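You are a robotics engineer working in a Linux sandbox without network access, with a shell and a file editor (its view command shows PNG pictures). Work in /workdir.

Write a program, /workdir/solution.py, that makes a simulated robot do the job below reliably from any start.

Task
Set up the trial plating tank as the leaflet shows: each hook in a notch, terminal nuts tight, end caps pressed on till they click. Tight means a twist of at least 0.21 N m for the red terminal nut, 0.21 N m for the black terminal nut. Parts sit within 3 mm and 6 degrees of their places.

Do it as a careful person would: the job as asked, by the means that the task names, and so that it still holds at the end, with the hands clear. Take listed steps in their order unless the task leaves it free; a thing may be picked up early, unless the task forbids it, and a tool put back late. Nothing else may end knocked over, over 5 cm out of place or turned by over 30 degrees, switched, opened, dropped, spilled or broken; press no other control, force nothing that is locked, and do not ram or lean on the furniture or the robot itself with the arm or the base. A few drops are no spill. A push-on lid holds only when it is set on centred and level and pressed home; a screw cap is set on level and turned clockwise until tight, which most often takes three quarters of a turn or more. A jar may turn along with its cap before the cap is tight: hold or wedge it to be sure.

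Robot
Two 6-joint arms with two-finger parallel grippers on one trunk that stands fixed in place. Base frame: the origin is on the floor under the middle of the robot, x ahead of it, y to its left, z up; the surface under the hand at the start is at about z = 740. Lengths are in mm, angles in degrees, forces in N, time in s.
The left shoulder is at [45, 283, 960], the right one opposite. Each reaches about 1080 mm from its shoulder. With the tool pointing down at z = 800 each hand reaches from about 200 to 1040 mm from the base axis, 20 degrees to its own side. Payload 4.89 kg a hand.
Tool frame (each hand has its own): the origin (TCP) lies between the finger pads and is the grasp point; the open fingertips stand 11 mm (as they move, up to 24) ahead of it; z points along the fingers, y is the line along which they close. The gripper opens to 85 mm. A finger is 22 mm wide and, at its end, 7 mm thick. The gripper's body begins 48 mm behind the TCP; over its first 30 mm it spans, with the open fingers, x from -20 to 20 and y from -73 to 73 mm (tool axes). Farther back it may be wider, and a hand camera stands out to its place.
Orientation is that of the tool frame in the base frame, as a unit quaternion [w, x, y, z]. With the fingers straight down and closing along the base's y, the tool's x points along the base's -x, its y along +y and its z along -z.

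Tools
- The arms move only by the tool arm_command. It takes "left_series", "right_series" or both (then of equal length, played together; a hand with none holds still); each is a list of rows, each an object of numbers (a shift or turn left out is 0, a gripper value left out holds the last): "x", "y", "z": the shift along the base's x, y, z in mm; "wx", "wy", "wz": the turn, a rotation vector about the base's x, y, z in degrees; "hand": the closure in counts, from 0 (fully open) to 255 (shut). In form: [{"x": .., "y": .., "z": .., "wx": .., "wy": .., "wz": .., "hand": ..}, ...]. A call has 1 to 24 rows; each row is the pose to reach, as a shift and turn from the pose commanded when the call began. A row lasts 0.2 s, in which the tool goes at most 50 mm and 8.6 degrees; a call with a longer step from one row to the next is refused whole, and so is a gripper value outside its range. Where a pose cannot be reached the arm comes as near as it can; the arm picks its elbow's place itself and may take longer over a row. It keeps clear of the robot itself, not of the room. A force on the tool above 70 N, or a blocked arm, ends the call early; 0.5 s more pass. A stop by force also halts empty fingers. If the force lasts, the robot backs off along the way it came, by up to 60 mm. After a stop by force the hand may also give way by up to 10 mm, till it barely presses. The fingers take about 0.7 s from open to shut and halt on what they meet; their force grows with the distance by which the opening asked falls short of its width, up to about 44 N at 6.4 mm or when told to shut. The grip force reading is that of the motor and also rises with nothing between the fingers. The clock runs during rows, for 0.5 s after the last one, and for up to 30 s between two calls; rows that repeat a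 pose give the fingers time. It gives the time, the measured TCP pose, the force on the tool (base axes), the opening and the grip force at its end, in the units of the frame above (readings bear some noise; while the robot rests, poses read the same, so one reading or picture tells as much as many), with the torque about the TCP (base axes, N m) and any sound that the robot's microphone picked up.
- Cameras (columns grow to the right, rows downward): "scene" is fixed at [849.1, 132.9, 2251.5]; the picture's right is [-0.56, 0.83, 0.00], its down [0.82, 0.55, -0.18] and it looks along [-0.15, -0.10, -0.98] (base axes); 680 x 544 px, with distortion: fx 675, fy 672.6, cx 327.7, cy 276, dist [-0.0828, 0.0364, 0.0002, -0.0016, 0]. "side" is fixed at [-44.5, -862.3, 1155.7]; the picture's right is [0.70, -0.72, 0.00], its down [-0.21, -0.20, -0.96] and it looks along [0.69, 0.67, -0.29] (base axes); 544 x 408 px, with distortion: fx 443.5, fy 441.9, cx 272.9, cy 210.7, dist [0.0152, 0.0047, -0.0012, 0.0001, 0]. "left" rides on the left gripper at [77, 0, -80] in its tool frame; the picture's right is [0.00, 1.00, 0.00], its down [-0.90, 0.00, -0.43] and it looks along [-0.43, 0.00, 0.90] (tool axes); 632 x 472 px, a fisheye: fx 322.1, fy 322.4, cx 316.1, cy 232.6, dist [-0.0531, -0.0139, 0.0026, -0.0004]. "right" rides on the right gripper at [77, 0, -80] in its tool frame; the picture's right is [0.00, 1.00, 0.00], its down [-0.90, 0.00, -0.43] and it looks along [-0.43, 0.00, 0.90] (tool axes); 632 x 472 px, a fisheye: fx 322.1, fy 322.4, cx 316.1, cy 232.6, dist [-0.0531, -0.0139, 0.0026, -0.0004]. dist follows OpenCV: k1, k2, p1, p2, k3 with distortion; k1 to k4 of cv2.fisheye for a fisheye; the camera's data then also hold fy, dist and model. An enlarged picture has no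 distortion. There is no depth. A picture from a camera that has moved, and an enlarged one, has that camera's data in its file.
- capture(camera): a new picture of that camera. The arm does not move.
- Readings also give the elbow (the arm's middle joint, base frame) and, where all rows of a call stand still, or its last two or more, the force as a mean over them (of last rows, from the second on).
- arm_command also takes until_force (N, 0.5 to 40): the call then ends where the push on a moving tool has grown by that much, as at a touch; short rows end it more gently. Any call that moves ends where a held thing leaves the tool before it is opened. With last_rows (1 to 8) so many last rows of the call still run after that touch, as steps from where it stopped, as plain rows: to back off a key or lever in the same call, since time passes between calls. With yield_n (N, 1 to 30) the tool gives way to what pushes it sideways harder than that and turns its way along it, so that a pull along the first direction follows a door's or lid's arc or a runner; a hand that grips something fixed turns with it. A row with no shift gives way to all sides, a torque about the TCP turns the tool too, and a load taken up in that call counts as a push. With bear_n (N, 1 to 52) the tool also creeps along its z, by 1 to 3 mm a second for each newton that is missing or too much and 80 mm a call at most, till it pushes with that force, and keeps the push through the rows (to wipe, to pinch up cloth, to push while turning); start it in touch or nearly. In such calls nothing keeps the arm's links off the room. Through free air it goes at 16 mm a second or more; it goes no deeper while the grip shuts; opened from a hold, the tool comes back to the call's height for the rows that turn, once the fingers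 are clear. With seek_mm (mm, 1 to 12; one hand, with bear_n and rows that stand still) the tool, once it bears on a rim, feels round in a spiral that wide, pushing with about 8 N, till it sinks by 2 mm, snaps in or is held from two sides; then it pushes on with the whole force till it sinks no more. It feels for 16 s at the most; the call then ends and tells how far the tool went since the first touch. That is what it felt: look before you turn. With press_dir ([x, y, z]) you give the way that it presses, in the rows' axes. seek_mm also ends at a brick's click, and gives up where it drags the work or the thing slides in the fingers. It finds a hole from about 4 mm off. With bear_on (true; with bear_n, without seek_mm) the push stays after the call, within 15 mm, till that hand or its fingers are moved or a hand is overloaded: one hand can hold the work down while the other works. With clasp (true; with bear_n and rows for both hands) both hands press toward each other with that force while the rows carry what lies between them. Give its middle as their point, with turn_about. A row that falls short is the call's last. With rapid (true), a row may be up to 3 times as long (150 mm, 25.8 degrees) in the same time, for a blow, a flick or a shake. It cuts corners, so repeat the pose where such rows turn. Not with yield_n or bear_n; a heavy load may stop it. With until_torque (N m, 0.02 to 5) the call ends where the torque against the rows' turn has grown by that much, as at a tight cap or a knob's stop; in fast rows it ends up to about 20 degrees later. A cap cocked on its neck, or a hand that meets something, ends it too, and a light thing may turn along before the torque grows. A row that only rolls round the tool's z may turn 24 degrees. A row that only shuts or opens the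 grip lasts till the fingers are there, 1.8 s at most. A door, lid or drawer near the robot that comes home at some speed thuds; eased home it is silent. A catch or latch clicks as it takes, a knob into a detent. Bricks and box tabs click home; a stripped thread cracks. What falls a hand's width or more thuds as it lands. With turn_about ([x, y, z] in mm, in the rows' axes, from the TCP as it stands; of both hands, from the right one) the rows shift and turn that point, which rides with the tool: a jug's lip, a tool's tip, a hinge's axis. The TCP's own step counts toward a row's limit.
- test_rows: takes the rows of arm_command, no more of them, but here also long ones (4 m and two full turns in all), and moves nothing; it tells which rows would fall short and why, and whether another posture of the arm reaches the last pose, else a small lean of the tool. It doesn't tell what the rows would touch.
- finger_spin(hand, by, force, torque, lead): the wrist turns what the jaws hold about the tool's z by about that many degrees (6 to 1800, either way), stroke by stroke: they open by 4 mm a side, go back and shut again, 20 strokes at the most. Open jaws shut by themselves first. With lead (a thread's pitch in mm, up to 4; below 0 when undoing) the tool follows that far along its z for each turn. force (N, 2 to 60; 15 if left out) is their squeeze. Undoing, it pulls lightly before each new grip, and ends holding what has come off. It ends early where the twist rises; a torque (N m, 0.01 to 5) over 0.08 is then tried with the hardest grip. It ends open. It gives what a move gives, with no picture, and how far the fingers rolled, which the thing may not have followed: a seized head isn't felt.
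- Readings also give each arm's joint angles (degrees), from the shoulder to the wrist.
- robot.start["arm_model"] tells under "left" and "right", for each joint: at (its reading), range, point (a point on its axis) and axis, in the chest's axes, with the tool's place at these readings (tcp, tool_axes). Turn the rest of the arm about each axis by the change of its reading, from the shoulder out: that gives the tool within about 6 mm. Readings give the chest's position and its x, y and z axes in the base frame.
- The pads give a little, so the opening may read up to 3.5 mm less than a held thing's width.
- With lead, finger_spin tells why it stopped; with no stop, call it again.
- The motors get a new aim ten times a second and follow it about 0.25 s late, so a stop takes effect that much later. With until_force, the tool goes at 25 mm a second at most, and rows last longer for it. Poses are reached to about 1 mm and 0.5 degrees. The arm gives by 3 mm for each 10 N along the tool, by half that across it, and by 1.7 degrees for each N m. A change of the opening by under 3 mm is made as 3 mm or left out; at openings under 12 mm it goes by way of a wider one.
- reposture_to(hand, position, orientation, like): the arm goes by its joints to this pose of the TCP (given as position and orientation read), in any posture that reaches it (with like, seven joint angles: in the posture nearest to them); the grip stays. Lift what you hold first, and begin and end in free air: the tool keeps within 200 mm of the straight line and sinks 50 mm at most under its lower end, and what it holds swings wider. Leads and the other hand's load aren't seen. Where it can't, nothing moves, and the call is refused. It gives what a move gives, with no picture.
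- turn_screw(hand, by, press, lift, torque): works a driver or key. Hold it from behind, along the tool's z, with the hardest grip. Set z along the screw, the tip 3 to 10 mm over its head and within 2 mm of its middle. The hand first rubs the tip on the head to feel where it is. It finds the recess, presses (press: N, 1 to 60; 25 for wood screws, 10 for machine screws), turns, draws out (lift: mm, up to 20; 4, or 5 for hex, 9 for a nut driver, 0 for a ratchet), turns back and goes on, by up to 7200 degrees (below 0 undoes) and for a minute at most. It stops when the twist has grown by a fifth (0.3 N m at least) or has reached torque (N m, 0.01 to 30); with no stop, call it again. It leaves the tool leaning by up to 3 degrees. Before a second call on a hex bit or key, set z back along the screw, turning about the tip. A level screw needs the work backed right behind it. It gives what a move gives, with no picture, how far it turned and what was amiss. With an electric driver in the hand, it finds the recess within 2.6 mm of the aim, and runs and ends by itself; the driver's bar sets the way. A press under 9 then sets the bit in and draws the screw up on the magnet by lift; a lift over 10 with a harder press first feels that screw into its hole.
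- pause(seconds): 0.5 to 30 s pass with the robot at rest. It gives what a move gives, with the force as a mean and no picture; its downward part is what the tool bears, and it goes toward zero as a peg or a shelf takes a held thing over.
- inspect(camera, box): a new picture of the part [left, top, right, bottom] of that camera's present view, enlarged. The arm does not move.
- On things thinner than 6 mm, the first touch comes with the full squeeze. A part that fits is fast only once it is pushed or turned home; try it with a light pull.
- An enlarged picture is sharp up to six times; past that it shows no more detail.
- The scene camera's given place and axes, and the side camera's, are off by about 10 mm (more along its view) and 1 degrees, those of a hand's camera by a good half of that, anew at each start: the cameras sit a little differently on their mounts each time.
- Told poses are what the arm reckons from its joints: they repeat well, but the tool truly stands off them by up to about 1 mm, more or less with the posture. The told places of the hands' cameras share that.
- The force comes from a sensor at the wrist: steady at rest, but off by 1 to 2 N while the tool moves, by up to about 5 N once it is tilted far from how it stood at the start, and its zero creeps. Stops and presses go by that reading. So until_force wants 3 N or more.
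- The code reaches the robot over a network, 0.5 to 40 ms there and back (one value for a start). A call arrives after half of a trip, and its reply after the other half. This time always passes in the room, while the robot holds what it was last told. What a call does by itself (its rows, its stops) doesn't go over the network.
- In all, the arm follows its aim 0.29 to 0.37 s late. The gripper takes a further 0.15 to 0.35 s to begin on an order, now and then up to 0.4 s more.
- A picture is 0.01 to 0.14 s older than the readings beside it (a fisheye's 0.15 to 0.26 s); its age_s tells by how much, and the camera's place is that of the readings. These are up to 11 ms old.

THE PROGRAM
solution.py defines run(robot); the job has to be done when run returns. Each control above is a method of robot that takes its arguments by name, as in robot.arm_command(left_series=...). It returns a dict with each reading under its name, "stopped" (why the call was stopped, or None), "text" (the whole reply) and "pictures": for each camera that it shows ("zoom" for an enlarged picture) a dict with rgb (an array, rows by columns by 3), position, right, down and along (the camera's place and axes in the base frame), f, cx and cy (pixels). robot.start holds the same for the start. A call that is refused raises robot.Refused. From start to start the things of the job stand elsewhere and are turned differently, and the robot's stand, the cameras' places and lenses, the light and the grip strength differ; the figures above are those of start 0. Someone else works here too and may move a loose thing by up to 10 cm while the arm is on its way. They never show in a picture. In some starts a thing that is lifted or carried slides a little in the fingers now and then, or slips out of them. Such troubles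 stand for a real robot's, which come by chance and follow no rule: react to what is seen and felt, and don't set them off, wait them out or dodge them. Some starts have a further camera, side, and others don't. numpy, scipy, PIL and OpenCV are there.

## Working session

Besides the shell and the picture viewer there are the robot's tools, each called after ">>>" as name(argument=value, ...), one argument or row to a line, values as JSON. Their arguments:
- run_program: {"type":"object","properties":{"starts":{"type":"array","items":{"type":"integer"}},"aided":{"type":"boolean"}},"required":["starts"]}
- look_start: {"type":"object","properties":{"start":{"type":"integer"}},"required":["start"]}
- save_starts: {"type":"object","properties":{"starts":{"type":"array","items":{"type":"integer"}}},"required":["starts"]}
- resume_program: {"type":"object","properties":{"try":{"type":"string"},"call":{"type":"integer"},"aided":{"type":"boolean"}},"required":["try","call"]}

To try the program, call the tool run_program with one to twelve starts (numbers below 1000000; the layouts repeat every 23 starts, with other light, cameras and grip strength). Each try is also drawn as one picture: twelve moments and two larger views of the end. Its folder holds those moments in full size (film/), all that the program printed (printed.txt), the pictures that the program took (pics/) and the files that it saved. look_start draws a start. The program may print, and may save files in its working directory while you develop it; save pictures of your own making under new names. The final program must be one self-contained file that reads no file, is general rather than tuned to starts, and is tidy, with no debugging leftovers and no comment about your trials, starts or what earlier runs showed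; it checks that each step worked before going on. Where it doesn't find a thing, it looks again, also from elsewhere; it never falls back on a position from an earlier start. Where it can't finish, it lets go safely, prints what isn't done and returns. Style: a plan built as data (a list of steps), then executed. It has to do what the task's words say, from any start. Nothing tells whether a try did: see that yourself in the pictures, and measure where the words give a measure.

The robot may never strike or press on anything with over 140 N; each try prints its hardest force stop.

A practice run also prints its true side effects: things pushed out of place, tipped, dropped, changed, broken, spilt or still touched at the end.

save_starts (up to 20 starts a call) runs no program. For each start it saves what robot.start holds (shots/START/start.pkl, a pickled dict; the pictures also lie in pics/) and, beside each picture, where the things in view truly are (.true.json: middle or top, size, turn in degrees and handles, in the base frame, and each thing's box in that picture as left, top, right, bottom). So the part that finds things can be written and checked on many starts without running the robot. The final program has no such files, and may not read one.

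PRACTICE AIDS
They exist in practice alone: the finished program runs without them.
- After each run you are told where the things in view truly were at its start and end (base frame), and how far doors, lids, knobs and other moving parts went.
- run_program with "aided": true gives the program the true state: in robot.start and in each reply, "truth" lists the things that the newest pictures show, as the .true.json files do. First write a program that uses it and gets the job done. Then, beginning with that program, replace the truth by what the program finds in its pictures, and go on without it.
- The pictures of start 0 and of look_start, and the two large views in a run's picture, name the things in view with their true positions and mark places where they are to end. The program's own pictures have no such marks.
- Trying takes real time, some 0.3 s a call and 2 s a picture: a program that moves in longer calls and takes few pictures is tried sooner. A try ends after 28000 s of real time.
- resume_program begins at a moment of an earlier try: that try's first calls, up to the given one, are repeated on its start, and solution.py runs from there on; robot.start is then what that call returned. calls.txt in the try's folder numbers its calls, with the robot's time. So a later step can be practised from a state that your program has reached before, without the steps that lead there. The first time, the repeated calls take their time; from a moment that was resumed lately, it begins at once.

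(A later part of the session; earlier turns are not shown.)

```bash
cd /workdir; cat src/70_grips.py
```

```text
# ---------------------------------------------------------------------------------------------
# Grips. A hold is the tool's pose in the frame of the part that it holds.
# ---------------------------------------------------------------------------------------------

ALL_ROUND = bearing(np.arange(0, 180, 15))
GAPE, NARROW_GAPE = 14.0, 7.0


def grip_sites(kind):
    """Where a part may be pinched: a point between the pads, the axes along which they may close, the width."""
    if kind in HANGERS:
        thickness = np.ptp(SHAPES[kind].boxes[-1, :, 1])
        return ([((0, y, z), [EX], 20) for y, z in ((0, 6), (2, -4), (9.7, -14), (9.7, -24))]
                + [((0, 9.8, z), [EX], 38) for z in (-47, -65, -88)]
                + [((0, 0, 0), [EY], 23.4)] + [((0, 9.8, z), [EY], thickness) for z in (-55, -85)])
    if kind in BARS:
        ridges = SHAPES[kind].boxes[3:, :, 0].mean(1)
        return ([((x, 0, 7), [EY], 13.2) for x in (0, -12, 12, -24, 24, -38, 38, -65, 65)]
                + [((x, 0, 7.5), [EZ], 15) for x in ridges])
    if kind in SMALL:
        height, width = SHAPES[kind].bounds[1, 2], 2 * SHAPES[kind].bounds[1, 0]
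        return [((0, 0, 0.62 * height), ALL_ROUND, width), ((0, 0, height / 2), [EZ], height)]
    head, rod = {"heater": (26, 13.6), "thermometer": (32, 5.9), "air pipe": (24, 7.8)}[kind]
    return [((0, 0, 18 if kind == "heater" else 9), ALL_ROUND, head)] + [((0, 0, z), ALL_ROUND[::2], rod) for z in (-30, -60)]


def opens_round(shape, holds, opening, margin):
    """At which holds the open fingers get round a shape with that much to spare."""
    balls, free = gripper_balls(opening, True), np.ones(len(holds), bool)
    for back in (0, 10, 22, 45):
        free[free] = (shape.distance(apply(holds[free] @ shift(z=-back), balls[:, :3])) - balls[:, 3]).min(1) >= margin
    return free


def looseness(kind, holds, width):
    """A cost for each hold, from how little of the pads touches the part; infinite if it cannot be had."""
    shape, tip = SHAPES[kind], finger_reach(width)
    pad = np.array([(x, 0, tip - z) for x in range(-10, 11, 2) for z in np.r_[0.5:8, 9:36:2]])
    touch = np.all([shape.distance(apply(holds, pad + EY * side * (width / 2 - 0.5))) < 0 for side in SIDES], 0)
    weight = touch / np.maximum(touch.sum(1, keepdims=True), 1)
    centre = weight @ pad
    grasp = np.sqrt((weight * norm(pad - centre[:, None]) ** 2).sum(1)) + 0.1
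    bite = (touch * (tip - pad[:, 2])).max(1) + 0.1
    lever = norm(apply(inverse(holds), shape.middle[None])[:, 0] - centre)
    cost = 7 / bite + (0.12 if kind in BARS else 0.025) * lever / grasp + 0.08 * np.abs(centre[:, 0])
    cost += 1.5 * (width < 3) + (kind in BARS) * np.minimum((lever / 28) ** 2, 1.5)
    usable = bite > (3 if kind == "cap" else 2)  # a cap's shoulder would wedge the fingertips up
    usable[usable] = opens_round(shape, holds[usable], width + NARROW_GAPE, 2.5)
    return np.where(usable, cost, np.inf)


@cache
def grips(kind):
    """Holds, their widths and their costs."""
    found = []
    for anchor, axes, width in grip_sites(kind):
        ways = np.array([(apply(turn(axis, np.arange(0, 360, 15)), [EX if axis[2] else EZ])[:, 0], [axis] * 24) for axis in axes])
        z, y = ways.transpose(1, 0, 2, 3).reshape(2, -1, 3)
        depths = (-2, 1.5, 4, 7) if kind in SMALL + INSTRUMENTS else (0, 2, 3.5, 6, 10)
        holds = np.vstack([pose(frame(z, cross(y, z)), anchor + z * (depth - finger_reach(width))) for depth in depths])
        cost = looseness(kind, holds, width)
        holds, cost = holds[np.isfinite(cost)], cost[np.isfinite(cost)]
        found += [(holds @ turn(EZ, flip), np.full(len(cost), float(width)), cost) for flip in (0, 180)]
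    return tuple(np.concatenate(column) for column in zip(*found))


@cache
def attitudes():
    """Rotations of a tool that points anywhere from straight down to nearly level."""
    ways = np.array([bearing(a) * np.sin(t) - EZ * np.cos(t) for t in np.radians(np.arange(0.1, 76, 7.5))
                     for a in spread(0, 360, min(360, 9 / np.sin(t)))])
    R = (pose(frame(ways, (0.6, 0.1, 0.8)))[:, None] @ turn(EZ, np.arange(0, 360, 10)))[..., :3, :3].reshape(-1, 3, 3)
    return R[np.abs(R[:, 2, 1]) < 0.6]


def skewed_grips(part, admits):
    """Holds, widths and costs as from grips, but with the pads askew to the faces that they pinch.
    The part gives way or jams as they shut, so that these serve only to get it out into the open."""
    shape, found = part.shape, [(np.zeros((0, 4, 4)), [], [])]
    skin, R = shape.surface(0.6), part.pose[:3, :3].T @ attitudes()
    for anchor, axes, width in grip_sites(part.kind) + [((x, 0, 6), [EZ], 12) for x in (-10, 10) if part.kind in HANGERS]:
        axes = np.vstack([axes, np.negative(axes)])
        axes = axes[(R[:, :, 1] @ axes.T).argmax(1)]
        skew = angle_between(axes, R[:, :, 1])
        k = np.nonzero(skew < 47)[0]
        k = k[admits(part.pose @ pose(R[k], anchor) @ shift(z=-16), width)]
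        near = np.float32(skin - anchor)[norm(skin - anchor) < 40]
        x, y, z = np.float32(R[k]).transpose(2, 0, 1) @ near.T
        faces = [np.abs(axes[k] @ near.T - side * width / 2) < 0.8 for side in SIDES]
        lever = norm(shape.middle - anchor)
        for aside, depth in itertools.product((-6, 0, 6), (1, 4, 7, 11)):
            inside, well_inside = (np.abs(x - aside) < 11) & (z < depth), np.abs(x - aside) < 9
            ends = [np.where(inside, side * y, -99).max(1) for side in SIDES]
            bite = np.min([np.where(face & well_inside, depth - z, 0).max(1)
                           * (np.where(face & inside, side * y, -99).max(1) > end - 0.5)
                           for side, face, end in zip(SIDES, faces, ends)], 0)
            good = (bite > 3) & (sum(ends) < 70)
            spans = np.ceil(sum(ends)[good] / 3) * 3
            offsets = np.c_[np.full(len(spans), aside), (ends[1] - ends[0])[good] / 2, depth - finger_reach(spans)]
            found.append((pose(R[k[good]], anchor) @ pose(None, offsets), spans, skew[k[good]] / 15 + 8 / bite[good] + lever / 100))
    return tuple(np.concatenate(column) for column in zip(*found))


def squared(hold, width):
    """The turn, in a part's frame, that sets it square to the pads of a skewed hold."""
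    closing, pivot = hold[:3, 1], apply(hold, EZ * (finger_reach(width) - 4))
    axis = np.eye(3)[np.abs(closing).argmax()]
    R = Rotation.align_vectors([closing], [axis * np.sign(axis @ closing)])[0].as_matrix()
    return pose(R, pivot - R @ pivot)


def rests(kind):
    """The ways in which a part lies stable on the bench (which way is down in its frame), and how
    many further moves each of them calls for."""
    if kind in HANGERS:
        return [((0, -89, -20.5), 0), (EY, 0.3), ((47.5, 0, 9), 0.3), ((-47.5, 0, 9), 0.3)]
    if kind in BARS:
        return [(-EZ, 0), (EZ, 1)]
    around = bearing(np.arange(0, 360, 15))
    if kind in SMALL:
        return [(-EZ, 0), (EZ, 2)] + [(way, 1) for way in around]
    slope = {"heater": 0.068, "thermometer": 0.138, "air pipe": 0.047}[kind]
    return [(way - slope * EZ, 0) for way in around]


@dataclass(eq=False)
class Step:
    """Seat a part of a kind at a place in the tank's frame; steps with no kind clear and tidy the bench."""
    label: str
    kind: str = None
    place: tuple = None

    @property
    def turns(self):
        """How the part may be turned about the vertical."""
        return (0,) if self.kind in HANGERS else (0, 180) if self.kind in BARS + ("heater",) else range(0, 360, 15)

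    @property
    def entry(self):
        """How far over its seat the part is quite free."""
        return 125 if self.kind in HANGERS else 100 if self.kind in INSTRUMENTS else POST_TOP - self.place[2]

    @property
    def drops(self):
        """How far over its seat it may be let go."""
        return (0, 3, 6) if self.kind in HANGERS + INSTRUMENTS else (3.5,) if self.kind == "cap" else (0,)


@dataclass
class Move:
    """What to do next with a part: pick, seat, pass, rest, draw or slide it. The part is to be at the pose,
    and the arm's tool at the hold, its fingers open by gape more than the width."""
    cost: float
    action: str = None
    part: Thing = None
    arm: Arm = None
    pose: np.ndarray = None
    hold: np.ndarray = None
    width: float = 0.0
    gape: float = GAPE
    drop: float = 0.0
    way_out: np.ndarray = None
    skewed: bool = False


NO_MOVE = Move(np.inf)
PASS_COST, REST_COST, HOVER = 2.0, 4.5, 25.0


def tilt_of(tools):
    return angle_between(tools[..., :3, 2], -EZ)


def strain(arm, tools, opening, stand_off, skip):
    """A cost for the tool at each pose, from its tilt and from how near it comes to things and
    to the joints' limits; infinite where it cannot be. A shift by stand_off must be free too, or
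    else the way back along the tool."""
    stand_off = -STAND_OFF * tools[:, :3, 2] if stand_off is None else stand_off
    world, q, cost = arm.rig.world, arm.joints(tools), (tilt_of(tools) / 55) ** 2
    cost += np.maximum(0, 1 - np.minimum(q - arm.limits[0], arm.limits[1] - q).min(1) / 15)
    cost[~np.isfinite(cost)] = np.inf
    balls, worst, snags = gripper_balls(opening, True), np.full(len(tools), 9.0), np.zeros(len(tools))
    for share in (0, 1, 0.15, 0.4, 0.7):
        k = np.nonzero(np.isfinite(cost))[0]
        there = moved(tools[k], share * np.broadcast_to(stand_off, (len(tools), 3))[k])
        centres = apply(there, balls[:, :3])
        gap = np.where((centres[..., 2] - balls[:, 3]).min(1) < world.top + 0.2, -1.0, 9.0)
        gap[gap > 0] = world.clearance(centres[gap > 0], balls[:, 3], skip, 5, bench=False, clutter=False)
        if share in (0, 1):
            links = arm.clearance(arm.joints(there[gap > 1]), False, opening, skip, links_only=not share)
            gap[gap > 1] = np.where(links > 6, gap[gap > 1], -1)
            np.maximum.at(snags, k[gap > 1], world.snags(centres[gap > 1, ::3], balls[::3, 3]))
        worst[k] = np.minimum(worst[k], gap)
        cost[worst < 1] = np.inf
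    return cost + 0.3 * np.maximum(4.5 - worst, 0) + snags


def share_well(hold, width, theirs, their_width, margin):
    """Can a gripper come, shut and open at their hold while another has this hold on the same part?"""
    own, fingers, to_own = gripper_balls(width, True), finger_shape(width), inverse(hold) @ theirs
    for gape, back in ((GAPE, 0), (0, 0), (GAPE, 25)):
        balls = gripper_balls(their_width + gape, True)
        centres = apply(to_own @ shift(z=-back), balls[:, :3])
        if ((fingers.distance(centres) - balls[:, 3]).min() < margin
                or (cdist(centres, own[:, :3]) - balls[:, 3:] - own[:, 3]).min() < margin):
            return False
    return True


def cheapest(moves):
    return min(moves, key=lambda move: move.cost, default=NO_MOVE)


def along_legs(legs):
    """Shifts, about 5 mm apart, along a way."""
    corners = np.cumsum(legs, 0)
    return np.vstack([np.linspace(a, b, int(norm(b - a) / 5) + 2)[1:] for a, b in zip([0 * EZ, *corners], corners)])


class Planner:
    """Chooses the moves that take one part to the seat of a step; with no step, to a free place on the bench."""

    def __init__(self, rig, part, step=None, skewed=False):
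        self.rig, self.world, self.part, self.step, self.skewed = rig, rig.world, part, step, skewed
        self.skip, self._takers, self._part_costs = (part,), {}, {}
        self.holds, self.widths, self.costs = skewed_grips(part, self.admits) if skewed else grips(part.kind)
        if part.seat and part.kind in SMALL:
            self.costs = np.where(self.suits(self.holds, self.widths), self.costs, np.inf)

    def admits(self, tools, opening):
        """A rough test: which tool poses are within reach and not deep in anything."""
        balls, free = gripper_balls(opening), np.any([arm.reaches(tools) for arm in self.rig.arms], 0)
        free[free] = self.world.clearance(apply(tools[free], balls[:, :3]), balls[:, 3], self.skip, 3, clutter=False) > -12
        return free

    # --- what to do with the part in hand

    def seating(self, arm, hold, width):
        """The best way to seat the part with this hold."""
        step = self.step
        if step is None or not self.suits(hold[None], width)[0]:
            return NO_MOVE
        seats = self.world.tank.pose @ shift(*step.place) @ turn(EZ, np.array(step.turns))
        for drop in step.drops:
            tools = moved(seats, drop * EZ) @ hold
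            cost = strain(arm, tools, width + 10, (step.entry + HOVER) * EZ, self.skip) + 0.15 * drop
            usable = np.isfinite(cost)
            cost[usable] = np.maximum(cost[usable], strain(arm, tools[usable], width + 10, None, self.skip))
            if np.isfinite(cost).any():
                effort = np.nan_to_num(np.abs(arm.joints(tools)[:, 5])) / 400
                return Move(cost.min(), "seat", self.part, arm, seats[(cost + effort).argmin()], hold, width, drop=drop)
        return NO_MOVE

    def suits(self, holds, widths):
        """Which holds can seat this kind of part at all."""
        kind, tilt = self.part.kind, tilt_of(holds)
        tips = holds[:, :3, 3] + holds[:, :3, 2] * np.reshape(finger_reach(widths), (-1, 1))
        if kind in SMALL:
            return (tilt < 4) & (tips[:, 2] > 6) & (norm(tips[:, :2]) < (1.8 if kind in NUTS else 6))
        if kind in BARS:
            return (tilt < 50) & (np.abs(holds[:, 1, 1]) > 0.9) & (np.abs(tips[:, 0]) < 30)
        return (tilt < 50) & (tips[:, 2] > (-15 if kind in HANGERS else -4))

    def takers(self, arm):
        """The best ways for an arm to seat the part if it may take it as it likes."""
        if arm not in self._takers:
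            options = np.nonzero(self.suits(self.holds, self.widths))[0] if self.step else np.zeros(0, int)
            if len(self.step.turns if self.step else ()) > 2:
                options = options[np.abs(self.holds[options, 1, 1]) > 0.999]
            merit = self.costs[options] + (tilt_of(self.holds[options]) / 55) ** 2
            moves = ((k, self.seating(arm, self.holds[k], self.widths[k])) for k in options[np.argsort(merit)][:240])
            found = ((move.cost + self.costs[k] + self.mistrust(move.hold), move) for k, move in moves if move.action)
            self._takers[arm] = sorted(itertools.islice(found, 120 if self.part.kind in BARS else 14), key=lambda pair: pair[0])
        return self._takers[arm]

    def passing(self, arm, hold, width, limit):
        """The best way to hand the part to the other arm for seating."""
        rolls = turn(EZ, np.arange(0, 360, 45) if self.step and len(self.step.turns) > 2 else np.zeros(1))
        tries, margin = 0, 1.2 if arm.held else 2.8
        for cost, taker in self.takers(arm.other):
            if cost + PASS_COST >= limit or tries > 5:
                break
            for theirs in rolls @ taker.hold:
                if share_well(hold, width, theirs, taker.width, margin) and share_well(theirs, taker.width, hold, width, margin):
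                    tries += 1
                    strain, where = self.meeting(arm, hold, width, theirs, taker.width)
                    if np.isfinite(strain):
                        return Move(cost + PASS_COST + strain, "pass", self.part, arm.other, where, theirs, taker.width)
        return NO_MOVE

    def meeting(self, arm, hold, width, theirs, their_width):
        """Cost and pose of the part at which both arms can have their holds on it."""
        level = frame(-(hold[:3, 2] + theirs[:3, 2]) + 1e-3, hold[:3, 2] - theirs[:3, 2] + 1e-3 * EX).T
        turns = np.array([turn(EZ, np.arange(0, 360, 20)) @ turn(EX, a) @ turn(EY, b) @ pose(level)
                          for a in (0, -35, 35, -70, 70) for b in (0, -25, 25)]).reshape(-1, 4, 4)
        places = np.array([(max(400, self.world.front + 120) + x, y, self.world.top + z)
                           for x in (0, 100) for y in (0, -150, 150) for z in (170, 280)])
        poses = moved(turns @ shift(*-self.part.shape.middle), places[:, None]).reshape(-1, 4, 4)
        over_tank = (np.abs(apply(inverse(self.world.tank.pose), places)[:, :2]) < (190, 150)).all(1)
        cost = np.repeat((places[:, 2] - self.world.top) / 500 + over_tank, len(turns))
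        sides = ((arm, hold, width), (arm.other, theirs, their_width))
        for one, its, _ in sides:
            for tools in (poses @ its, poses @ its @ shift(z=-STAND_OFF)):
                q = one.joints(tools)
                cost += 0.1 * (tilt_of(tools) / 55) ** 2 + np.maximum(0, 1 - np.minimum(q - one.limits[0], one.limits[1] - q).min(1) / 20)
        wrists = [(poses @ its @ shift(z=-TOOL_LENGTH))[:, 1, 3] * one.side for one, its, _ in sides]
        cost += np.maximum(0, sum(wrists) + 100) / 60 + self.whim(len(cost))
        best = np.argsort(cost)[:min(60, np.isfinite(cost).sum())]
        for k in np.array_split(best, 4):
            if not len(k):
                break
            joints = [one.joints(poses[k] @ its) for one, its, _ in sides]
            (a, a_sizes), (b, b_sizes) = (one.balls(q, size + GAPE, False) for (one, _, size), q in zip(sides, joints))
            apart = norm(a[:, :, None] - b[:, None]) - a_sizes[:, None] - b_sizes
            gap = np.minimum(apart[:, :LINKS].min((1, 2)), apart[:, :, :LINKS].min((1, 2)))
            for one, its, size in sides:
                for back in (0, STAND_OFF):
                    gap = np.minimum(gap, one.clearance(one.joints(poses[k] @ its @ shift(z=-back)), False, size + GAPE, self.skip))
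            gap = np.minimum(gap, self.world.clearance(apply(poses[k], self.part.shape.sparse_skin), 0, self.skip))
            if gap.max() > 25:
                return cost[k[(gap > 25).argmax()]], poses[k[(gap > 25).argmax()]]
        return np.inf, None

    @cached_property
    def free_places(self):
        """The two roomiest places near the front of the bench."""
        nearest = max(350, self.world.front + 100)
        cells = np.array([(nearest + x, y, self.world.top + 8) for x in range(0, 170, 25) for y in range(-500, 500, 25)])
        room = [replace(thing, pose=thing.home).distance(cells) for thing in self.world.things if thing.home is not None]
        room = np.min([*room, self.world.gaps(cells, 0, self.skip, 150, bench=False)], 0)
        merit = room - np.abs(cells[:, :2] - (nearest + 70, 0)) @ (0.1, 0.08)
        first = cells[merit.argmax()]
        return first, cells[(merit - 1e3 * (norm(cells - first) < 180)).argmax()]

    def resting(self, arm, hold, width):
        """The best way to put the part down where it is easy to take up again; at worst just as it hangs."""
        shape, balls, poses, cost = self.part.shape, gripper_balls(width + GAPE, True), [], []
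        for down, further in rests(self.part.kind) + [(hold[:3, 2], 3)]:
            lying = pose(frame(-unit(down), (0.6, 0.1, 0.8)).T) @ shift(*-shape.middle)
            lying = moved(lying, EZ * (1 - apply(lying, shape.skin)[:, 2].min()))
            tool = lying @ hold
            rise, slope = max(0, 0.5 + (balls[:, 3] - apply(tool, balls[:, :3])[:, 2]).max()), abs(tool[2, 1])
            if tilt_of(tool) < 78 and slope < 0.7 and rise < 15:
                poses += [moved(turn(EZ, np.arange(0, 360, 30)) @ lying, (*place[:2], self.world.top + rise))
                          for place in self.free_places]
                futile = self.part.rests * bool(self.step) * (3 if abs(lying[2, 2] - self.part.pose[2, 2]) < 0.3 else 1)
                cost += [REST_COST * (1 + further) + futile + slope + rise / (1 if self.part.kind in SMALL else 8)] * 24
        if not poses:
            return NO_MOVE
        poses, cost = np.vstack(poses), np.array(cost)
        cost += 0.15 * np.maximum(0, 30 - self.world.clearance(apply(poses, shape.sparse_skin), 0, self.skip, bench=False))
        cost += strain(arm, poses @ hold, width + GAPE, None, self.skip) + self.whim(len(cost))
        return Move(cost.min(), "rest", self.part, arm, poses[cost.argmin()], hold, width) if np.isfinite(cost.min()) else NO_MOVE

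    def onward(self, arm, hold, width, limit=np.inf):
        """The best next move for an arm that has this hold on the part."""
        best = self.seating(arm, hold, width)
        best = replace(best, cost=best.cost + self.mistrust(hold))
        if min(best.cost, limit) > PASS_COST + 0.5:
            best = cheapest([best, self.passing(arm, hold, width, min(best.cost, limit))])
        if min(best.cost, limit) > REST_COST:
            best = cheapest([best, self.resting(arm, hold, width)])
        return best

    def mistrust(self, holds):
        """A cost for holds like those that have failed."""
        return sum(1.5 * np.exp(-norm(holds[..., :3, 3] - failed[:3, 3]) / 12) for failed in self.part.failed)

    def whim(self, count):
        """Random costs, so that a move that has not helped is not planned just the same again."""
        return self.rig.random.random(count) * min(len(self.part.failed) + self.part.rests, 4) / 2

    # --- getting the part out

    @cached_property
    def holders(self):
        """The stand or the tank, if the part is an instrument that sticks in one of their holes."""
        rod = apply(self.part.pose, np.linspace(0, self.part.shape.bounds[0, 2], 30)[:, None] * EZ)
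        return [thing for thing in self.world.all("stand", "tank") if self.part.kind in INSTRUMENTS and thing.distance(rod).min() < -1.5]

    @cached_property
    def ways(self):
        """Ways out to try, as tuples of legs, the plainest first."""
        lengthwise = self.part.pose[:3, 2] * np.sign(self.part.pose[2, 2])
        if self.holders:
            return [(tuple(lengthwise * 125),)]
        nearest = min(self.world.all(*FIXTURES), key=lambda fixture: fixture.distance(self.part.middle)[0])
        ways = [[lift * EZ] for lift in (70, 140)] + [[3 * EZ, run * lengthwise, 70 * EZ] for run in (50, 130)]
        ways += [[rise * EZ, run * way, lift * EZ] for run in (12, 40, 90, 160) for rise in (4, 22, 50) for lift in (70, 140)
                 for way in bearing(heading(nearest.pose) + np.arange(0, 360, 30))]
        return [tuple(map(tuple, legs)) for legs in ways]

    def part_cost(self, legs):
        """What it costs to move the part alone along the legs: it may brush loose parts, and nothing else."""
        if legs not in self._part_costs:
            skin, shifts, loose = self.part.skin, along_legs(legs), self.world.loose
            skip, cost = [self.part, *loose, *self.holders], np.inf
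            allowed = self.world.clearance(skin, 0, skip, 2, bench=False, clutter=False) - 1
            if (self.world.clearance(skin + shifts[-1], 0, self.skip, 12) > 10
                    and self.world.clearance(skin + shifts[:, None], 0, skip, 2, bench=False, clutter=False).min() > allowed):
                brushed = self.world.clearance(skin + shifts[:, None], 0, [self.part, *self.world.without(*loose)], 2,
                                               bench=False, clutter=False).min() < -1
                cost = norm(np.array(legs)).sum() / 400 + 0.15 * len(legs) + 2 * brushed
            self._part_costs[legs] = cost
        return self._part_costs[legs]

    def way_out(self, arm, hold, width):
        """Cost and corners (as shifts) of the best way to take the part out into free air."""
        tool, balls, best = self.part.pose @ hold, gripper_balls(width, True), (np.inf, None)
        skip = [self.part, *self.world.loose]
        turned_skin = apply(self.part.pose @ squared(hold, width), self.part.shape.skin) if self.skewed else None
        backward = [] if self.holders else [((0, 0, 5), tuple(-130 * tool[:3, 2]))]
        for number, legs in enumerate(self.ways[:2] + backward + self.ways[2:]):
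            if best[0] < 1 + number / 40:
                break
            cost = self.part_cost(legs)
            if cost >= best[0]:
                continue
            shifts = along_legs(legs)
            tools = moved(tool, shifts[::-2])
            if (arm.reaches(tools).all() and arm.clearance(arm.joints(tools[:1]), False, width, self.skip)[0] > 4
                    and self.world.clearance(apply(tools, balls[:, :3]), balls[:, 3], skip, 3, clutter=False).min() > 0.2
                    and not (self.skewed and self.world.clearance(turned_skin + shifts[shifts[:, 2] > 55, None], 0, skip, 3,
                                                                  bench=False, clutter=False).min(initial=3) < 1)):
                best = cost, np.cumsum(legs, 0)
        return best

    def approaches(self, numbers):
        """Those of the numbered holds at which the open fingers can get: cost, arm, number and gape."""
        options, tools = [], self.part.pose @ self.holds[numbers]
        for arm, width in itertools.product(self.rig.arms, np.unique(self.widths[numbers])):
            k = np.nonzero(self.widths[numbers] == width)[0]
            for gape, extra in ((GAPE, 0), (NARROW_GAPE, 1)):
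                cost = strain(arm, tools[k], width + gape, None, self.skip) + self.costs[numbers[k]] + extra
                cost += 3 * np.abs(tools[k, 2, 1]) * (abs(self.part.pose[2, 2]) < 0.3) + self.mistrust(self.holds[numbers[k]])
                options += [(c, arm, j, gape) for c, j in zip(cost, numbers[k]) if np.isfinite(c)]
                k = k[~np.isfinite(cost)]
        return options

    def picking(self):
        """The best way to pick the part up from where it lies."""
        tools, best, tried, onwards = self.part.pose @ self.holds, NO_MOVE, [], {}
        numbers = np.nonzero((tilt_of(tools) < 80) & (np.abs(tools[:, 2, 1]) < 0.6))[0]
        numbers = numbers[np.argsort(self.costs[numbers] + self.mistrust(self.holds[numbers]))]
        least_onward = np.where(self.suits(self.holds, self.widths), 0, PASS_COST) if self.step else np.full(len(tools), REST_COST)
        for batch in np.array_split(numbers, len(numbers) // 3000 + 1):
            options = [] if best.action else self.approaches(batch)
            for cost, arm, k, gape in sorted(options, key=lambda option: option[0] + least_onward[option[2]]):
                hold, width = self.holds[k], self.widths[k]
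                if cost + least_onward[k] >= best.cost or len(tried) > 100:
                    break
                if not opens_round(self.part.shape, hold[None], width + gape, 1)[0] or any(
                        one is arm and dot(hold[:3, :3], other[:3, :3]).min() > 0.99 and norm(hold[:3, 3] - other[:3, 3]) < 9
                        for one, other in tried):
                    continue
                likeness = arm, *inverse(hold)[:3, 2 * (self.part.kind in SMALL):].round(1).flat
                if likeness not in onwards:
                    onwards[likeness] = self.onward(arm, hold, width, best.cost - cost).cost
                    tried += [(arm, hold)] * bool(np.isfinite(onwards[likeness]))
                if cost + onwards[likeness] < best.cost:
                    extra, way_out = self.way_out(arm, hold, width)
                    best = cheapest([best, Move(cost + onwards[likeness] + extra, "pick", self.part, arm, self.part.pose, hold,
                                                width, gape, way_out=way_out, skewed=self.skewed)])
        return best
```

```bash
cd /workdir; cat src/80_work.py
```

```text
# ---------------------------------------------------------------------------------------------
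# Carrying the moves out
# ---------------------------------------------------------------------------------------------

MOVES_PER_STEP = 40
NUT_TORQUE, NUT_PITCH = 0.3, 1.25
ENTERED = {"red nut": 11.5, "black nut": 11.5, "cap": 5.5, "panel": 3.5, "anode": 3.5}


def probes(kind, height):
    """Sideways shifts to try when a part is stopped at a height over its seat."""
    if kind in HANGERS:
        return np.outer((0, 1, -1, 2, -2), 1.2 * EY if height > 9 else 2 * EX)
    return np.vstack([0 * EZ, 1.5 * bearing(np.arange(0, 360, 90)), 2.7 * bearing(np.arange(30, 390, 60))])


class Worker:
    def __init__(self, rig, scout):
        self.rig, self.scout, self.world = rig, scout, rig.world
        self.inspector, self.dead_ends, self.hitches, self.unseated = Inspector(rig, scout), 0, 0, 0
        self.actions = {"pick": self.pick, "draw": self.pick, "pass": self.hand_over, "rest": self.put_down,
                        "seat": self.seat, "slide": self.slide}

    @property
    def carrier(self):
        return next((arm for arm in self.rig.arms if arm.held), None)

    @property
    def displaced(self):
        return [thing for thing in self.world.things if thing.home is not None]

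    @property
    def baffled(self):
        """Have so many moves failed that things are hardly as they are thought to be?"""
        return self.hitches >= 4

    @cached_property
    def cramped(self):
        return [part for part in self.world.loose if hemmed_in(self.rig, part)]

    def done(self, step):
        if step is CLEAR:
            return not any(part in self.world.things and not part.rests for part in self.cramped)
        return not self.displaced if step is TIDY else any(thing.seat is step for thing in self.world.things)

    def do(self, step):
        """Make moves until a step is done, and any before it that have come undone. A move that
        fails is mistrusted from then on."""
        trouble, self.dead_ends, self.hitches, moves = "too many moves", 0, 0, 0
        while moves < MOVES_PER_STEP + 8 * self.unseated:
            move, moves = NO_MOVE, moves + 1
            try:
                self.mind_load()
                if self.done(step) and not self.carrier:
                    return
                due = next(one for one in PLAN if one is step or one.kind and not self.done(one))
                move = centring(self.rig, uncovering(self.rig, self.next_move(due)))
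                if move.action:
                    self.actions[move.action](move, due)
                elif due is TIDY:
                    return
            except Setback as setback:
                trouble = setback
                if move.action:
                    move.part.failed.append(move.hold)
                    dropped = self.carrier and not self.carrier.holds
                    self.hitches += 0 if dropped else 2 if move.action == "seat" else 1
        if step.kind:
            raise Impasse(f"{step.label}: {trouble}")

    def next_move(self, step):
        arm = self.carrier
        if arm:
            seats = arm.firm and arm.held.kind == step.kind and not (self.done(step) or self.world.strays or self.baffled)
            return Planner(self.rig, arm.held, step if seats else None).onward(arm, inverse(arm.grip), arm.width)
        if step is CLEAR:
            part = next(part for part in self.cramped if part in self.world.things and not part.rests)
            move = making_room(self.rig, part)
            if not move.action or len(part.failed) > 5:
                self.cramped.remove(part)
            return move
        if step is TIDY:
            return cheapest(returning(self.rig, fixture) for fixture in self.displaced)
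        if self.baffled:
            self.hitches = 0
            self.scout.take_stock(step.place)
        parts = [part for part in self.world.loose if part.kind == step.kind]
        for part in parts:
            if part.kind not in SMALL and self.inspector.sits(part.pose, step):
                part.seat = step
                return NO_MOVE
        if self.world.strays:
            parts = self.world.strays
            best = cheapest(fishing(self.rig, part, step) for part in parts)
        else:
            best = cheapest(Planner(self.rig, part, step).picking() for part in parts)
            if best.cost > COSTLY:
                best = next((move for move in (making_room(self.rig, part) for part in parts) if move.action), best)
        if not best.action:
            self.look_again(step.kind, parts)
        return best

    def look_again(self, kind, parts):
        """No move was found: see whether the parts lie otherwise than thought, or find further ones."""
        self.dead_ends += 1
        if self.dead_ends > 3:
            raise Impasse(f"no {kind} can be got at" if parts else f"no further {kind} was found")
        for part in parts:
            self.scout.confirm(part)
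        if kind in self.scout.missing():
            self.scout.search(kind, self.world.tank.middle)

    def mind_load(self):
        """Notice a part that has slipped, and look for it if it has left the fingers."""
        arm = self.carrier
        if arm and not arm.holds:
            part, arm.held, arm.snagged = arm.load, None, False
            arm.back_off()
            arm.reopen(WIDE_OPEN)
            self.scout.search(part.kind, part.middle)
        elif arm and abs(arm.opening - arm.width) > 4:
            arm.width, arm.firm = round(arm.opening), False
        elif arm and arm.snagged:
            self.lift_clear(arm)

    def wind_up(self):
        """Put down what is in hand, put back what was slid aside, and take the hands away."""
        self.do(TIDY)
        if self.carrier:
            with suppress(Setback):
                self.carrier.creep(moved(self.carrier.pose, -400 * EZ), 4)
            with suppress(Setback):
                self.let_go(self.carrier, GAPE)
        for arm in 2 * self.rig.arms:
            arm.park()

    # --- taking hold and letting go

    def approach(self, move):
        move.arm.other.park()
        move.arm.reopen(move.width + move.gape)
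        move.arm.travel(move.part.pose @ move.hold @ shift(z=-STAND_OFF))

    def take(self, move, T):
        """Go in from the stand-off and close the fingers on the part at its pose, or come out again."""
        arm, tool = move.arm, T @ move.hold
        arm.settle(tool @ shift(z=-STAND_OFF))
        left = arm.creep(tool, 8, 4)
        if (arm.creep(tool, 4, 1) if 1 < left < 8 else left) < 2.5:
            arm.spread(0)
            if (1 if move.skewed else move.width - 3.5) < arm.opening < move.width + 3:
                arm.width = round(arm.opening) if move.skewed else move.width
                return
            arm.spread(move.width + move.gape)
        arm.creep(tool @ shift(z=-STAND_OFF), 15)
        raise Setback(f"the fingers did not get hold of the {move.part.kind}")

    def note_grip(self, move, T):
        """The part that was at this pose is now held, midway between the pads."""
        arm = move.arm
        arm.held, arm.grip, arm.firm = move.part, inverse(arm.pose) @ T, not move.skewed
        arm.grip[1, 3] = inverse(move.hold)[1, 3]

    def let_go(self, arm, gape):
        """Open the fingers and draw them back. Gives the part, which stays where it is."""
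        part, arm.held = arm.held, None
        part.pose = arm.pose @ arm.grip
        self.world.things.append(part)
        arm.spread(arm.width + gape)
        arm.back_off()
        return part

    def regauge(self, arm, arms=None, guesses=()):
        """Measure the grip afresh. Tells whether it is as the last move was planned for."""
        before = arm.load.pose
        views = self.inspector.pictures(arms or self.inspector.post_watcher(arm), arm.load)
        if not self.inspector.gauge(arm, views, guesses):
            arm.firm = False
            return False
        return alike(before, arm.load.pose)

    # --- the moves

    def pick(self, move, step):
        arm, part = move.arm, move.part
        self.approach(move)
        if not self.inspector.sight(arm, part) and not part.confirmed:
            part.confirmed = self.scout.confirm(part)
            if not (part.confirmed and alike(part.pose, move.pose, 8, 180)):
                self.scout.mind_rack(move.pose[:3, 3])
            return
        part.confirmed = False
        if not alike(part.pose, move.pose, 5, 12):
            return
        try:
            self.take(move, part.pose)
            self.draw_out(move, step)
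        except Setback:
            if not arm.held:
                self.scout.mind_rack(part.middle)
                self.scout.confirm(part)
            raise
        if arm.held and move.action == "draw":
            self.let_go(arm, move.gape).failed.append(move.hold)
            self.scout.confirm(part)
        elif arm.held and (move.skewed or not self.inspector.unshifted(arm)):
            self.regauge(arm, guesses=[arm.load.pose @ squared(move.hold, arm.width)])
            if part.kind in BARS and differ(part.pose, arm.load.pose)[1] > 10:
                self.lift_clear(arm)

    def lift_clear(self, arm):
        """A bar that has swung in the fingers may lean on its far end: raise it till it hangs."""
        arm.snagged = False
        arm.other.park()
        arm.travel(moved(arm.pose, 120 * EZ))
        self.regauge(arm)

    def draw_out(self, move, step):
        """Take the gripped part along its way out; if it sticks, put it back. A cap that sticks on
        its peg is fast, and a nut that sticks on its post has only to be tightened."""
        arm, part = move.arm, move.part
        self.world.things.remove(part)
        self.note_grip(move, part.pose)
        if part.seat:
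            self.unfasten(arm)
        way = [arm.pose]
        for corner in moved(way[0], move.way_out):
            if arm.creep(corner, 12) > 4:
                for T in way[::-1]:
                    arm.creep(T, 8)
                fast = part.kind in SMALL and part.kind == step.kind and self.inspector.on_post(part, step)
                if fast and part.kind in NUTS:
                    self.tighten(arm, part.pose, 0)
                self.let_go(arm, GAPE if fast else move.gape)
                if not fast:
                    raise Setback(f"the {part.kind} did not come free")
                part.pose, part.seat = self.world.tank.pose @ shift(*step.place), step
                return
            way.append(corner)

    def unfasten(self, arm):
        """Free the gripped part of its seat: a cap is pulled off and a nut unscrewed."""
        arm.held.seat, self.unseated = None, min(self.unseated + 1, 30)
        if arm.held.kind == "cap":
            arm.creep(moved(arm.pose, 25 * EZ), 40, 2)
        for _ in range(4 if arm.held.kind in NUTS else 0):
            self.rig.call("finger_spin", hand=arm.name, by=-1050, force=40, torque=1, lead=-NUT_PITCH)
            if arm.opening < arm.width + 1:
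                break
        arm.spread(0)

    def hand_over(self, move, step):
        taker, giver = move.arm, move.arm.other
        taker.reopen(move.width + GAPE)
        giver.travel(move.pose @ inverse(giver.grip))
        taker.travel(move.pose @ move.hold @ shift(z=-STAND_OFF))
        if self.regauge(giver, [giver, taker]):
            T = giver.load.pose
            self.take(move, T)
            self.note_grip(move, T)
            giver.held = None
            giver.spread(giver.width + GAPE)
            giver.back_off()

    def put_down(self, move, step):
        arm = move.arm
        arm.other.park()
        arm.travel(moved(move.pose, 60 * EZ) @ move.hold)
        if arm.firm and not self.inspector.unshifted(arm) and not self.regauge(arm):
            return
        arm.other.park()
        if arm.creep(moved(move.pose, 10 * EZ) @ move.hold, 5) < 3:
            arm.creep(moved(move.pose, -6 * EZ) @ move.hold, 4, 1.5)
        part = self.let_go(arm, GAPE)
        part.failed, part.rests = [], part.rests + 1
        self.scout.confirm(part)

    def slide(self, move, step):
        arm, fixture = move.arm, move.part
        self.approach(move)
        try:
            self.take(move, fixture.pose)
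            grip = inverse(arm.pose) @ fixture.pose
            fixture.home = fixture.pose if fixture.home is None else fixture.home
            with suppress(Setback):
                arm.creep(move.pose @ inverse(grip), 40 if fixture.kind == "tank" else 25, 4)
            arm.relax()
            self.world.carry(fixture, pose(fixture.pose[:3, :3], [*(arm.pose @ grip)[:2, 3], fixture.pose[2, 3]]))
            arm.spread(move.width + move.gape)
            arm.back_off()
        finally:
            self.scout.relocate(fixture)
        if alike(fixture.pose, fixture.home, *IN_PLACE):
            fixture.home = None
        for part in self.world.loose:
            if (part.kind == step.kind or step is CLEAR and part in self.cramped) and fixture.distance(part.middle)[0] < 160:
                self.scout.confirm(part)

    def seat(self, move, step):
        arm, part, spot = move.arm, move.part, move.pose[:3, 3]
        hover, tool = moved(move.pose, (step.entry + HOVER) * EZ), move.pose @ move.hold
        arm.travel(hover @ move.hold)
        self.rig.heard, rolls = "", tool @ turn(EZ, np.arange(0, 360 if step.kind in NUTS else 1, 60))
        arm.claims = [*rolls[arm.reaches(rolls)], tool @ shift(z=-STAND_OFF), moved(tool, step.entry / 2 * EZ)]
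        try:
            arms = self.inspector.post_watcher(arm, spot)
            seat = self.aim(arm, arms, move.pose, step)
            if seat is not None and step.kind in HANGERS:
                for height in (step.entry, 27):
                    arm.creep(moved(seat, height * EZ + 5 * seat[:3, 1]) @ inverse(arm.grip), 6)
                seat = self.aim(arm, arms, move.pose, step)
            if seat is not None:
                seat = self.insert(arm, seat @ shift(y=-0.5 * (step.kind in HANGERS)), step, move.drop)
                self.finish(arm, arms, seat, move.pose, step)
        finally:
            arm.claims = []
            if arm.held and arm.holds and arm.load.pose[2, 3] < hover[2, 3] - 10:
                arm.creep(moved(arm.pose, (hover[2, 3] - arm.load.pose[2, 3]) * EZ), 15)

    # --- seating

    def aim(self, arm, arms, seat, step):
        """Measure the part in hand and its seat. Gives the pose that this arm has to bring the
        part to, or None if things have shifted so that the move must be planned anew."""
        tank, before = self.world.tank, arm.load.pose
        views = self.inspector.pictures(arms, arm.load, seat[:3, 3])
        drift = self.inspector.align(views, self.inspector.base(step), seat[:3, 3])
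        if drift is None:
            self.scout.relocate(tank)
            self.scout.mind_rack()
            return None
        if differ(drift @ seat, seat)[0] > 3:
            self.world.carry(tank, drift @ tank.pose)
            return None
        arm.firm = self.inspector.gauge(arm, views)
        if not (arm.firm and alike(before, arm.load.pose)):
            return None
        if step.kind in SMALL and not self.inspector.verify(self.inspector.bar_at(step), views):
            return None
        if step.kind in SMALL:
            arm.grip = pose(frame(-EZ, arm.grip[:3, 0]), arm.grip[:3, 3])
        return drift @ seat

    def lower(self, arm, seat, step, drop):
        """Let the part straight down over a seat till it touches. Gives its height then."""
        hold, heights, bottom = inverse(arm.grip), [arm.load.pose[2, 3] - seat[2, 3]], drop or -2.5
        arm.settle(moved(seat, heights[0] * EZ) @ hold)
        while heights[-1] > bottom:
            near = heights[-1] < 24 or step.kind in INSTRUMENTS and -22 < heights[-1] - step.entry < 8
            heights.append(max(bottom, heights[-1] - (1.5 if near else 5)))
        arm.feel(moved(seat, np.outer(heights, EZ)) @ hold, 5)
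        return arm.load.pose[2, 3] - seat[2, 3]

    def insert(self, arm, seat, step, drop):
        """Bring the part down into its seat, feeling round where it is stopped. Gives the seat as felt."""
        height, entered = self.lower(arm, seat, step, drop), max(ENTERED.get(step.kind, 6), drop + 1.5)
        while height > entered:
            for aside in probes(step.kind, height):
                arm.line(moved(arm.pose, (seat[2, 3] + height + 4 - arm.load.pose[2, 3]) * EZ))
                reached = self.lower(arm, seat @ shift(*aside), step, drop)
                if reached < max(height - 3, entered):
                    seat, height = seat @ shift(*aside), reached
                    break
            else:
                arm.creep(moved(arm.pose, 30 * EZ), 15)
                raise Setback(f"the {step.kind} does not go into its seat")
        return seat

    def finish(self, arm, arms, felt, seat, step):
        """Fasten the part if need be, let go of it and check it."""
        if step.kind in NUTS:
            self.tighten(arm, felt, 1200)
        part = self.let_go(arm, GAPE if step.kind in NUTS else 10)
        if step.kind == "cap" and not self.press_home(arm, felt):
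            self.scout.confirm(part)
            raise Setback("the cap did not click")
        part.pose, part.seat, part.failed, arm.claims = seat, step, [], []
        if step.kind not in SMALL:
            self.inspector.verify(part, self.inspector.pictures(arms, part, seat[:3, 3]))

    def tighten(self, arm, seat, least):
        """Screw the nut down till the twist is reached, with the tool on the post's axis from the
        second stroke on. If that takes less than the least turn, it is cocked and is taken off again."""
        turn_made = 0
        for by in (150, 1050, 1050, 1050, 1050):
            reply = self.rig.call("finger_spin", hand=arm.name, by=by, force=20, torque=NUT_TORQUE, lead=NUT_PITCH)
            turn_made += reply["fingers rolled"]
            if "torque asked for" in (reply["stopped"] or ""):
                break
            arm.settle(pose(arm.pose[:3, :3], [*seat[:2, 3], arm.pose[2, 3]]), 0.6)
        else:
            self.scout.confirm(self.let_go(arm, GAPE))
            raise Setback("the nut did not get tight")
        if turn_made < least:
            self.rig.call("finger_spin", hand=arm.name, by=-turn_made - 360, force=30, lead=-NUT_PITCH)
            raise Setback("the nut went on askew")

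    def press_home(self, arm, seat):
        """Press on the cap with the shut fingertips. Tells whether it has clicked."""
        above = arm.pose
        top = pose(above[:3, :3], seat[:3, 3] + EZ * (SHAPES["cap"].bounds[1, 2] + finger_reach(0)))
        arm.spread(0)
        arm.creep(moved(top, 7 * EZ), 5)
        for force in (28, 40):
            arm.creep(moved(top, -16 * EZ), force, 1)
            arm.follow(between(arm.pose, moved(arm.pose, 5 * EZ)))
            if "snap" in self.rig.heard:
                break
        arm.follow(between(arm.pose, above, 30))
        return "snap" in self.rig.heard
```

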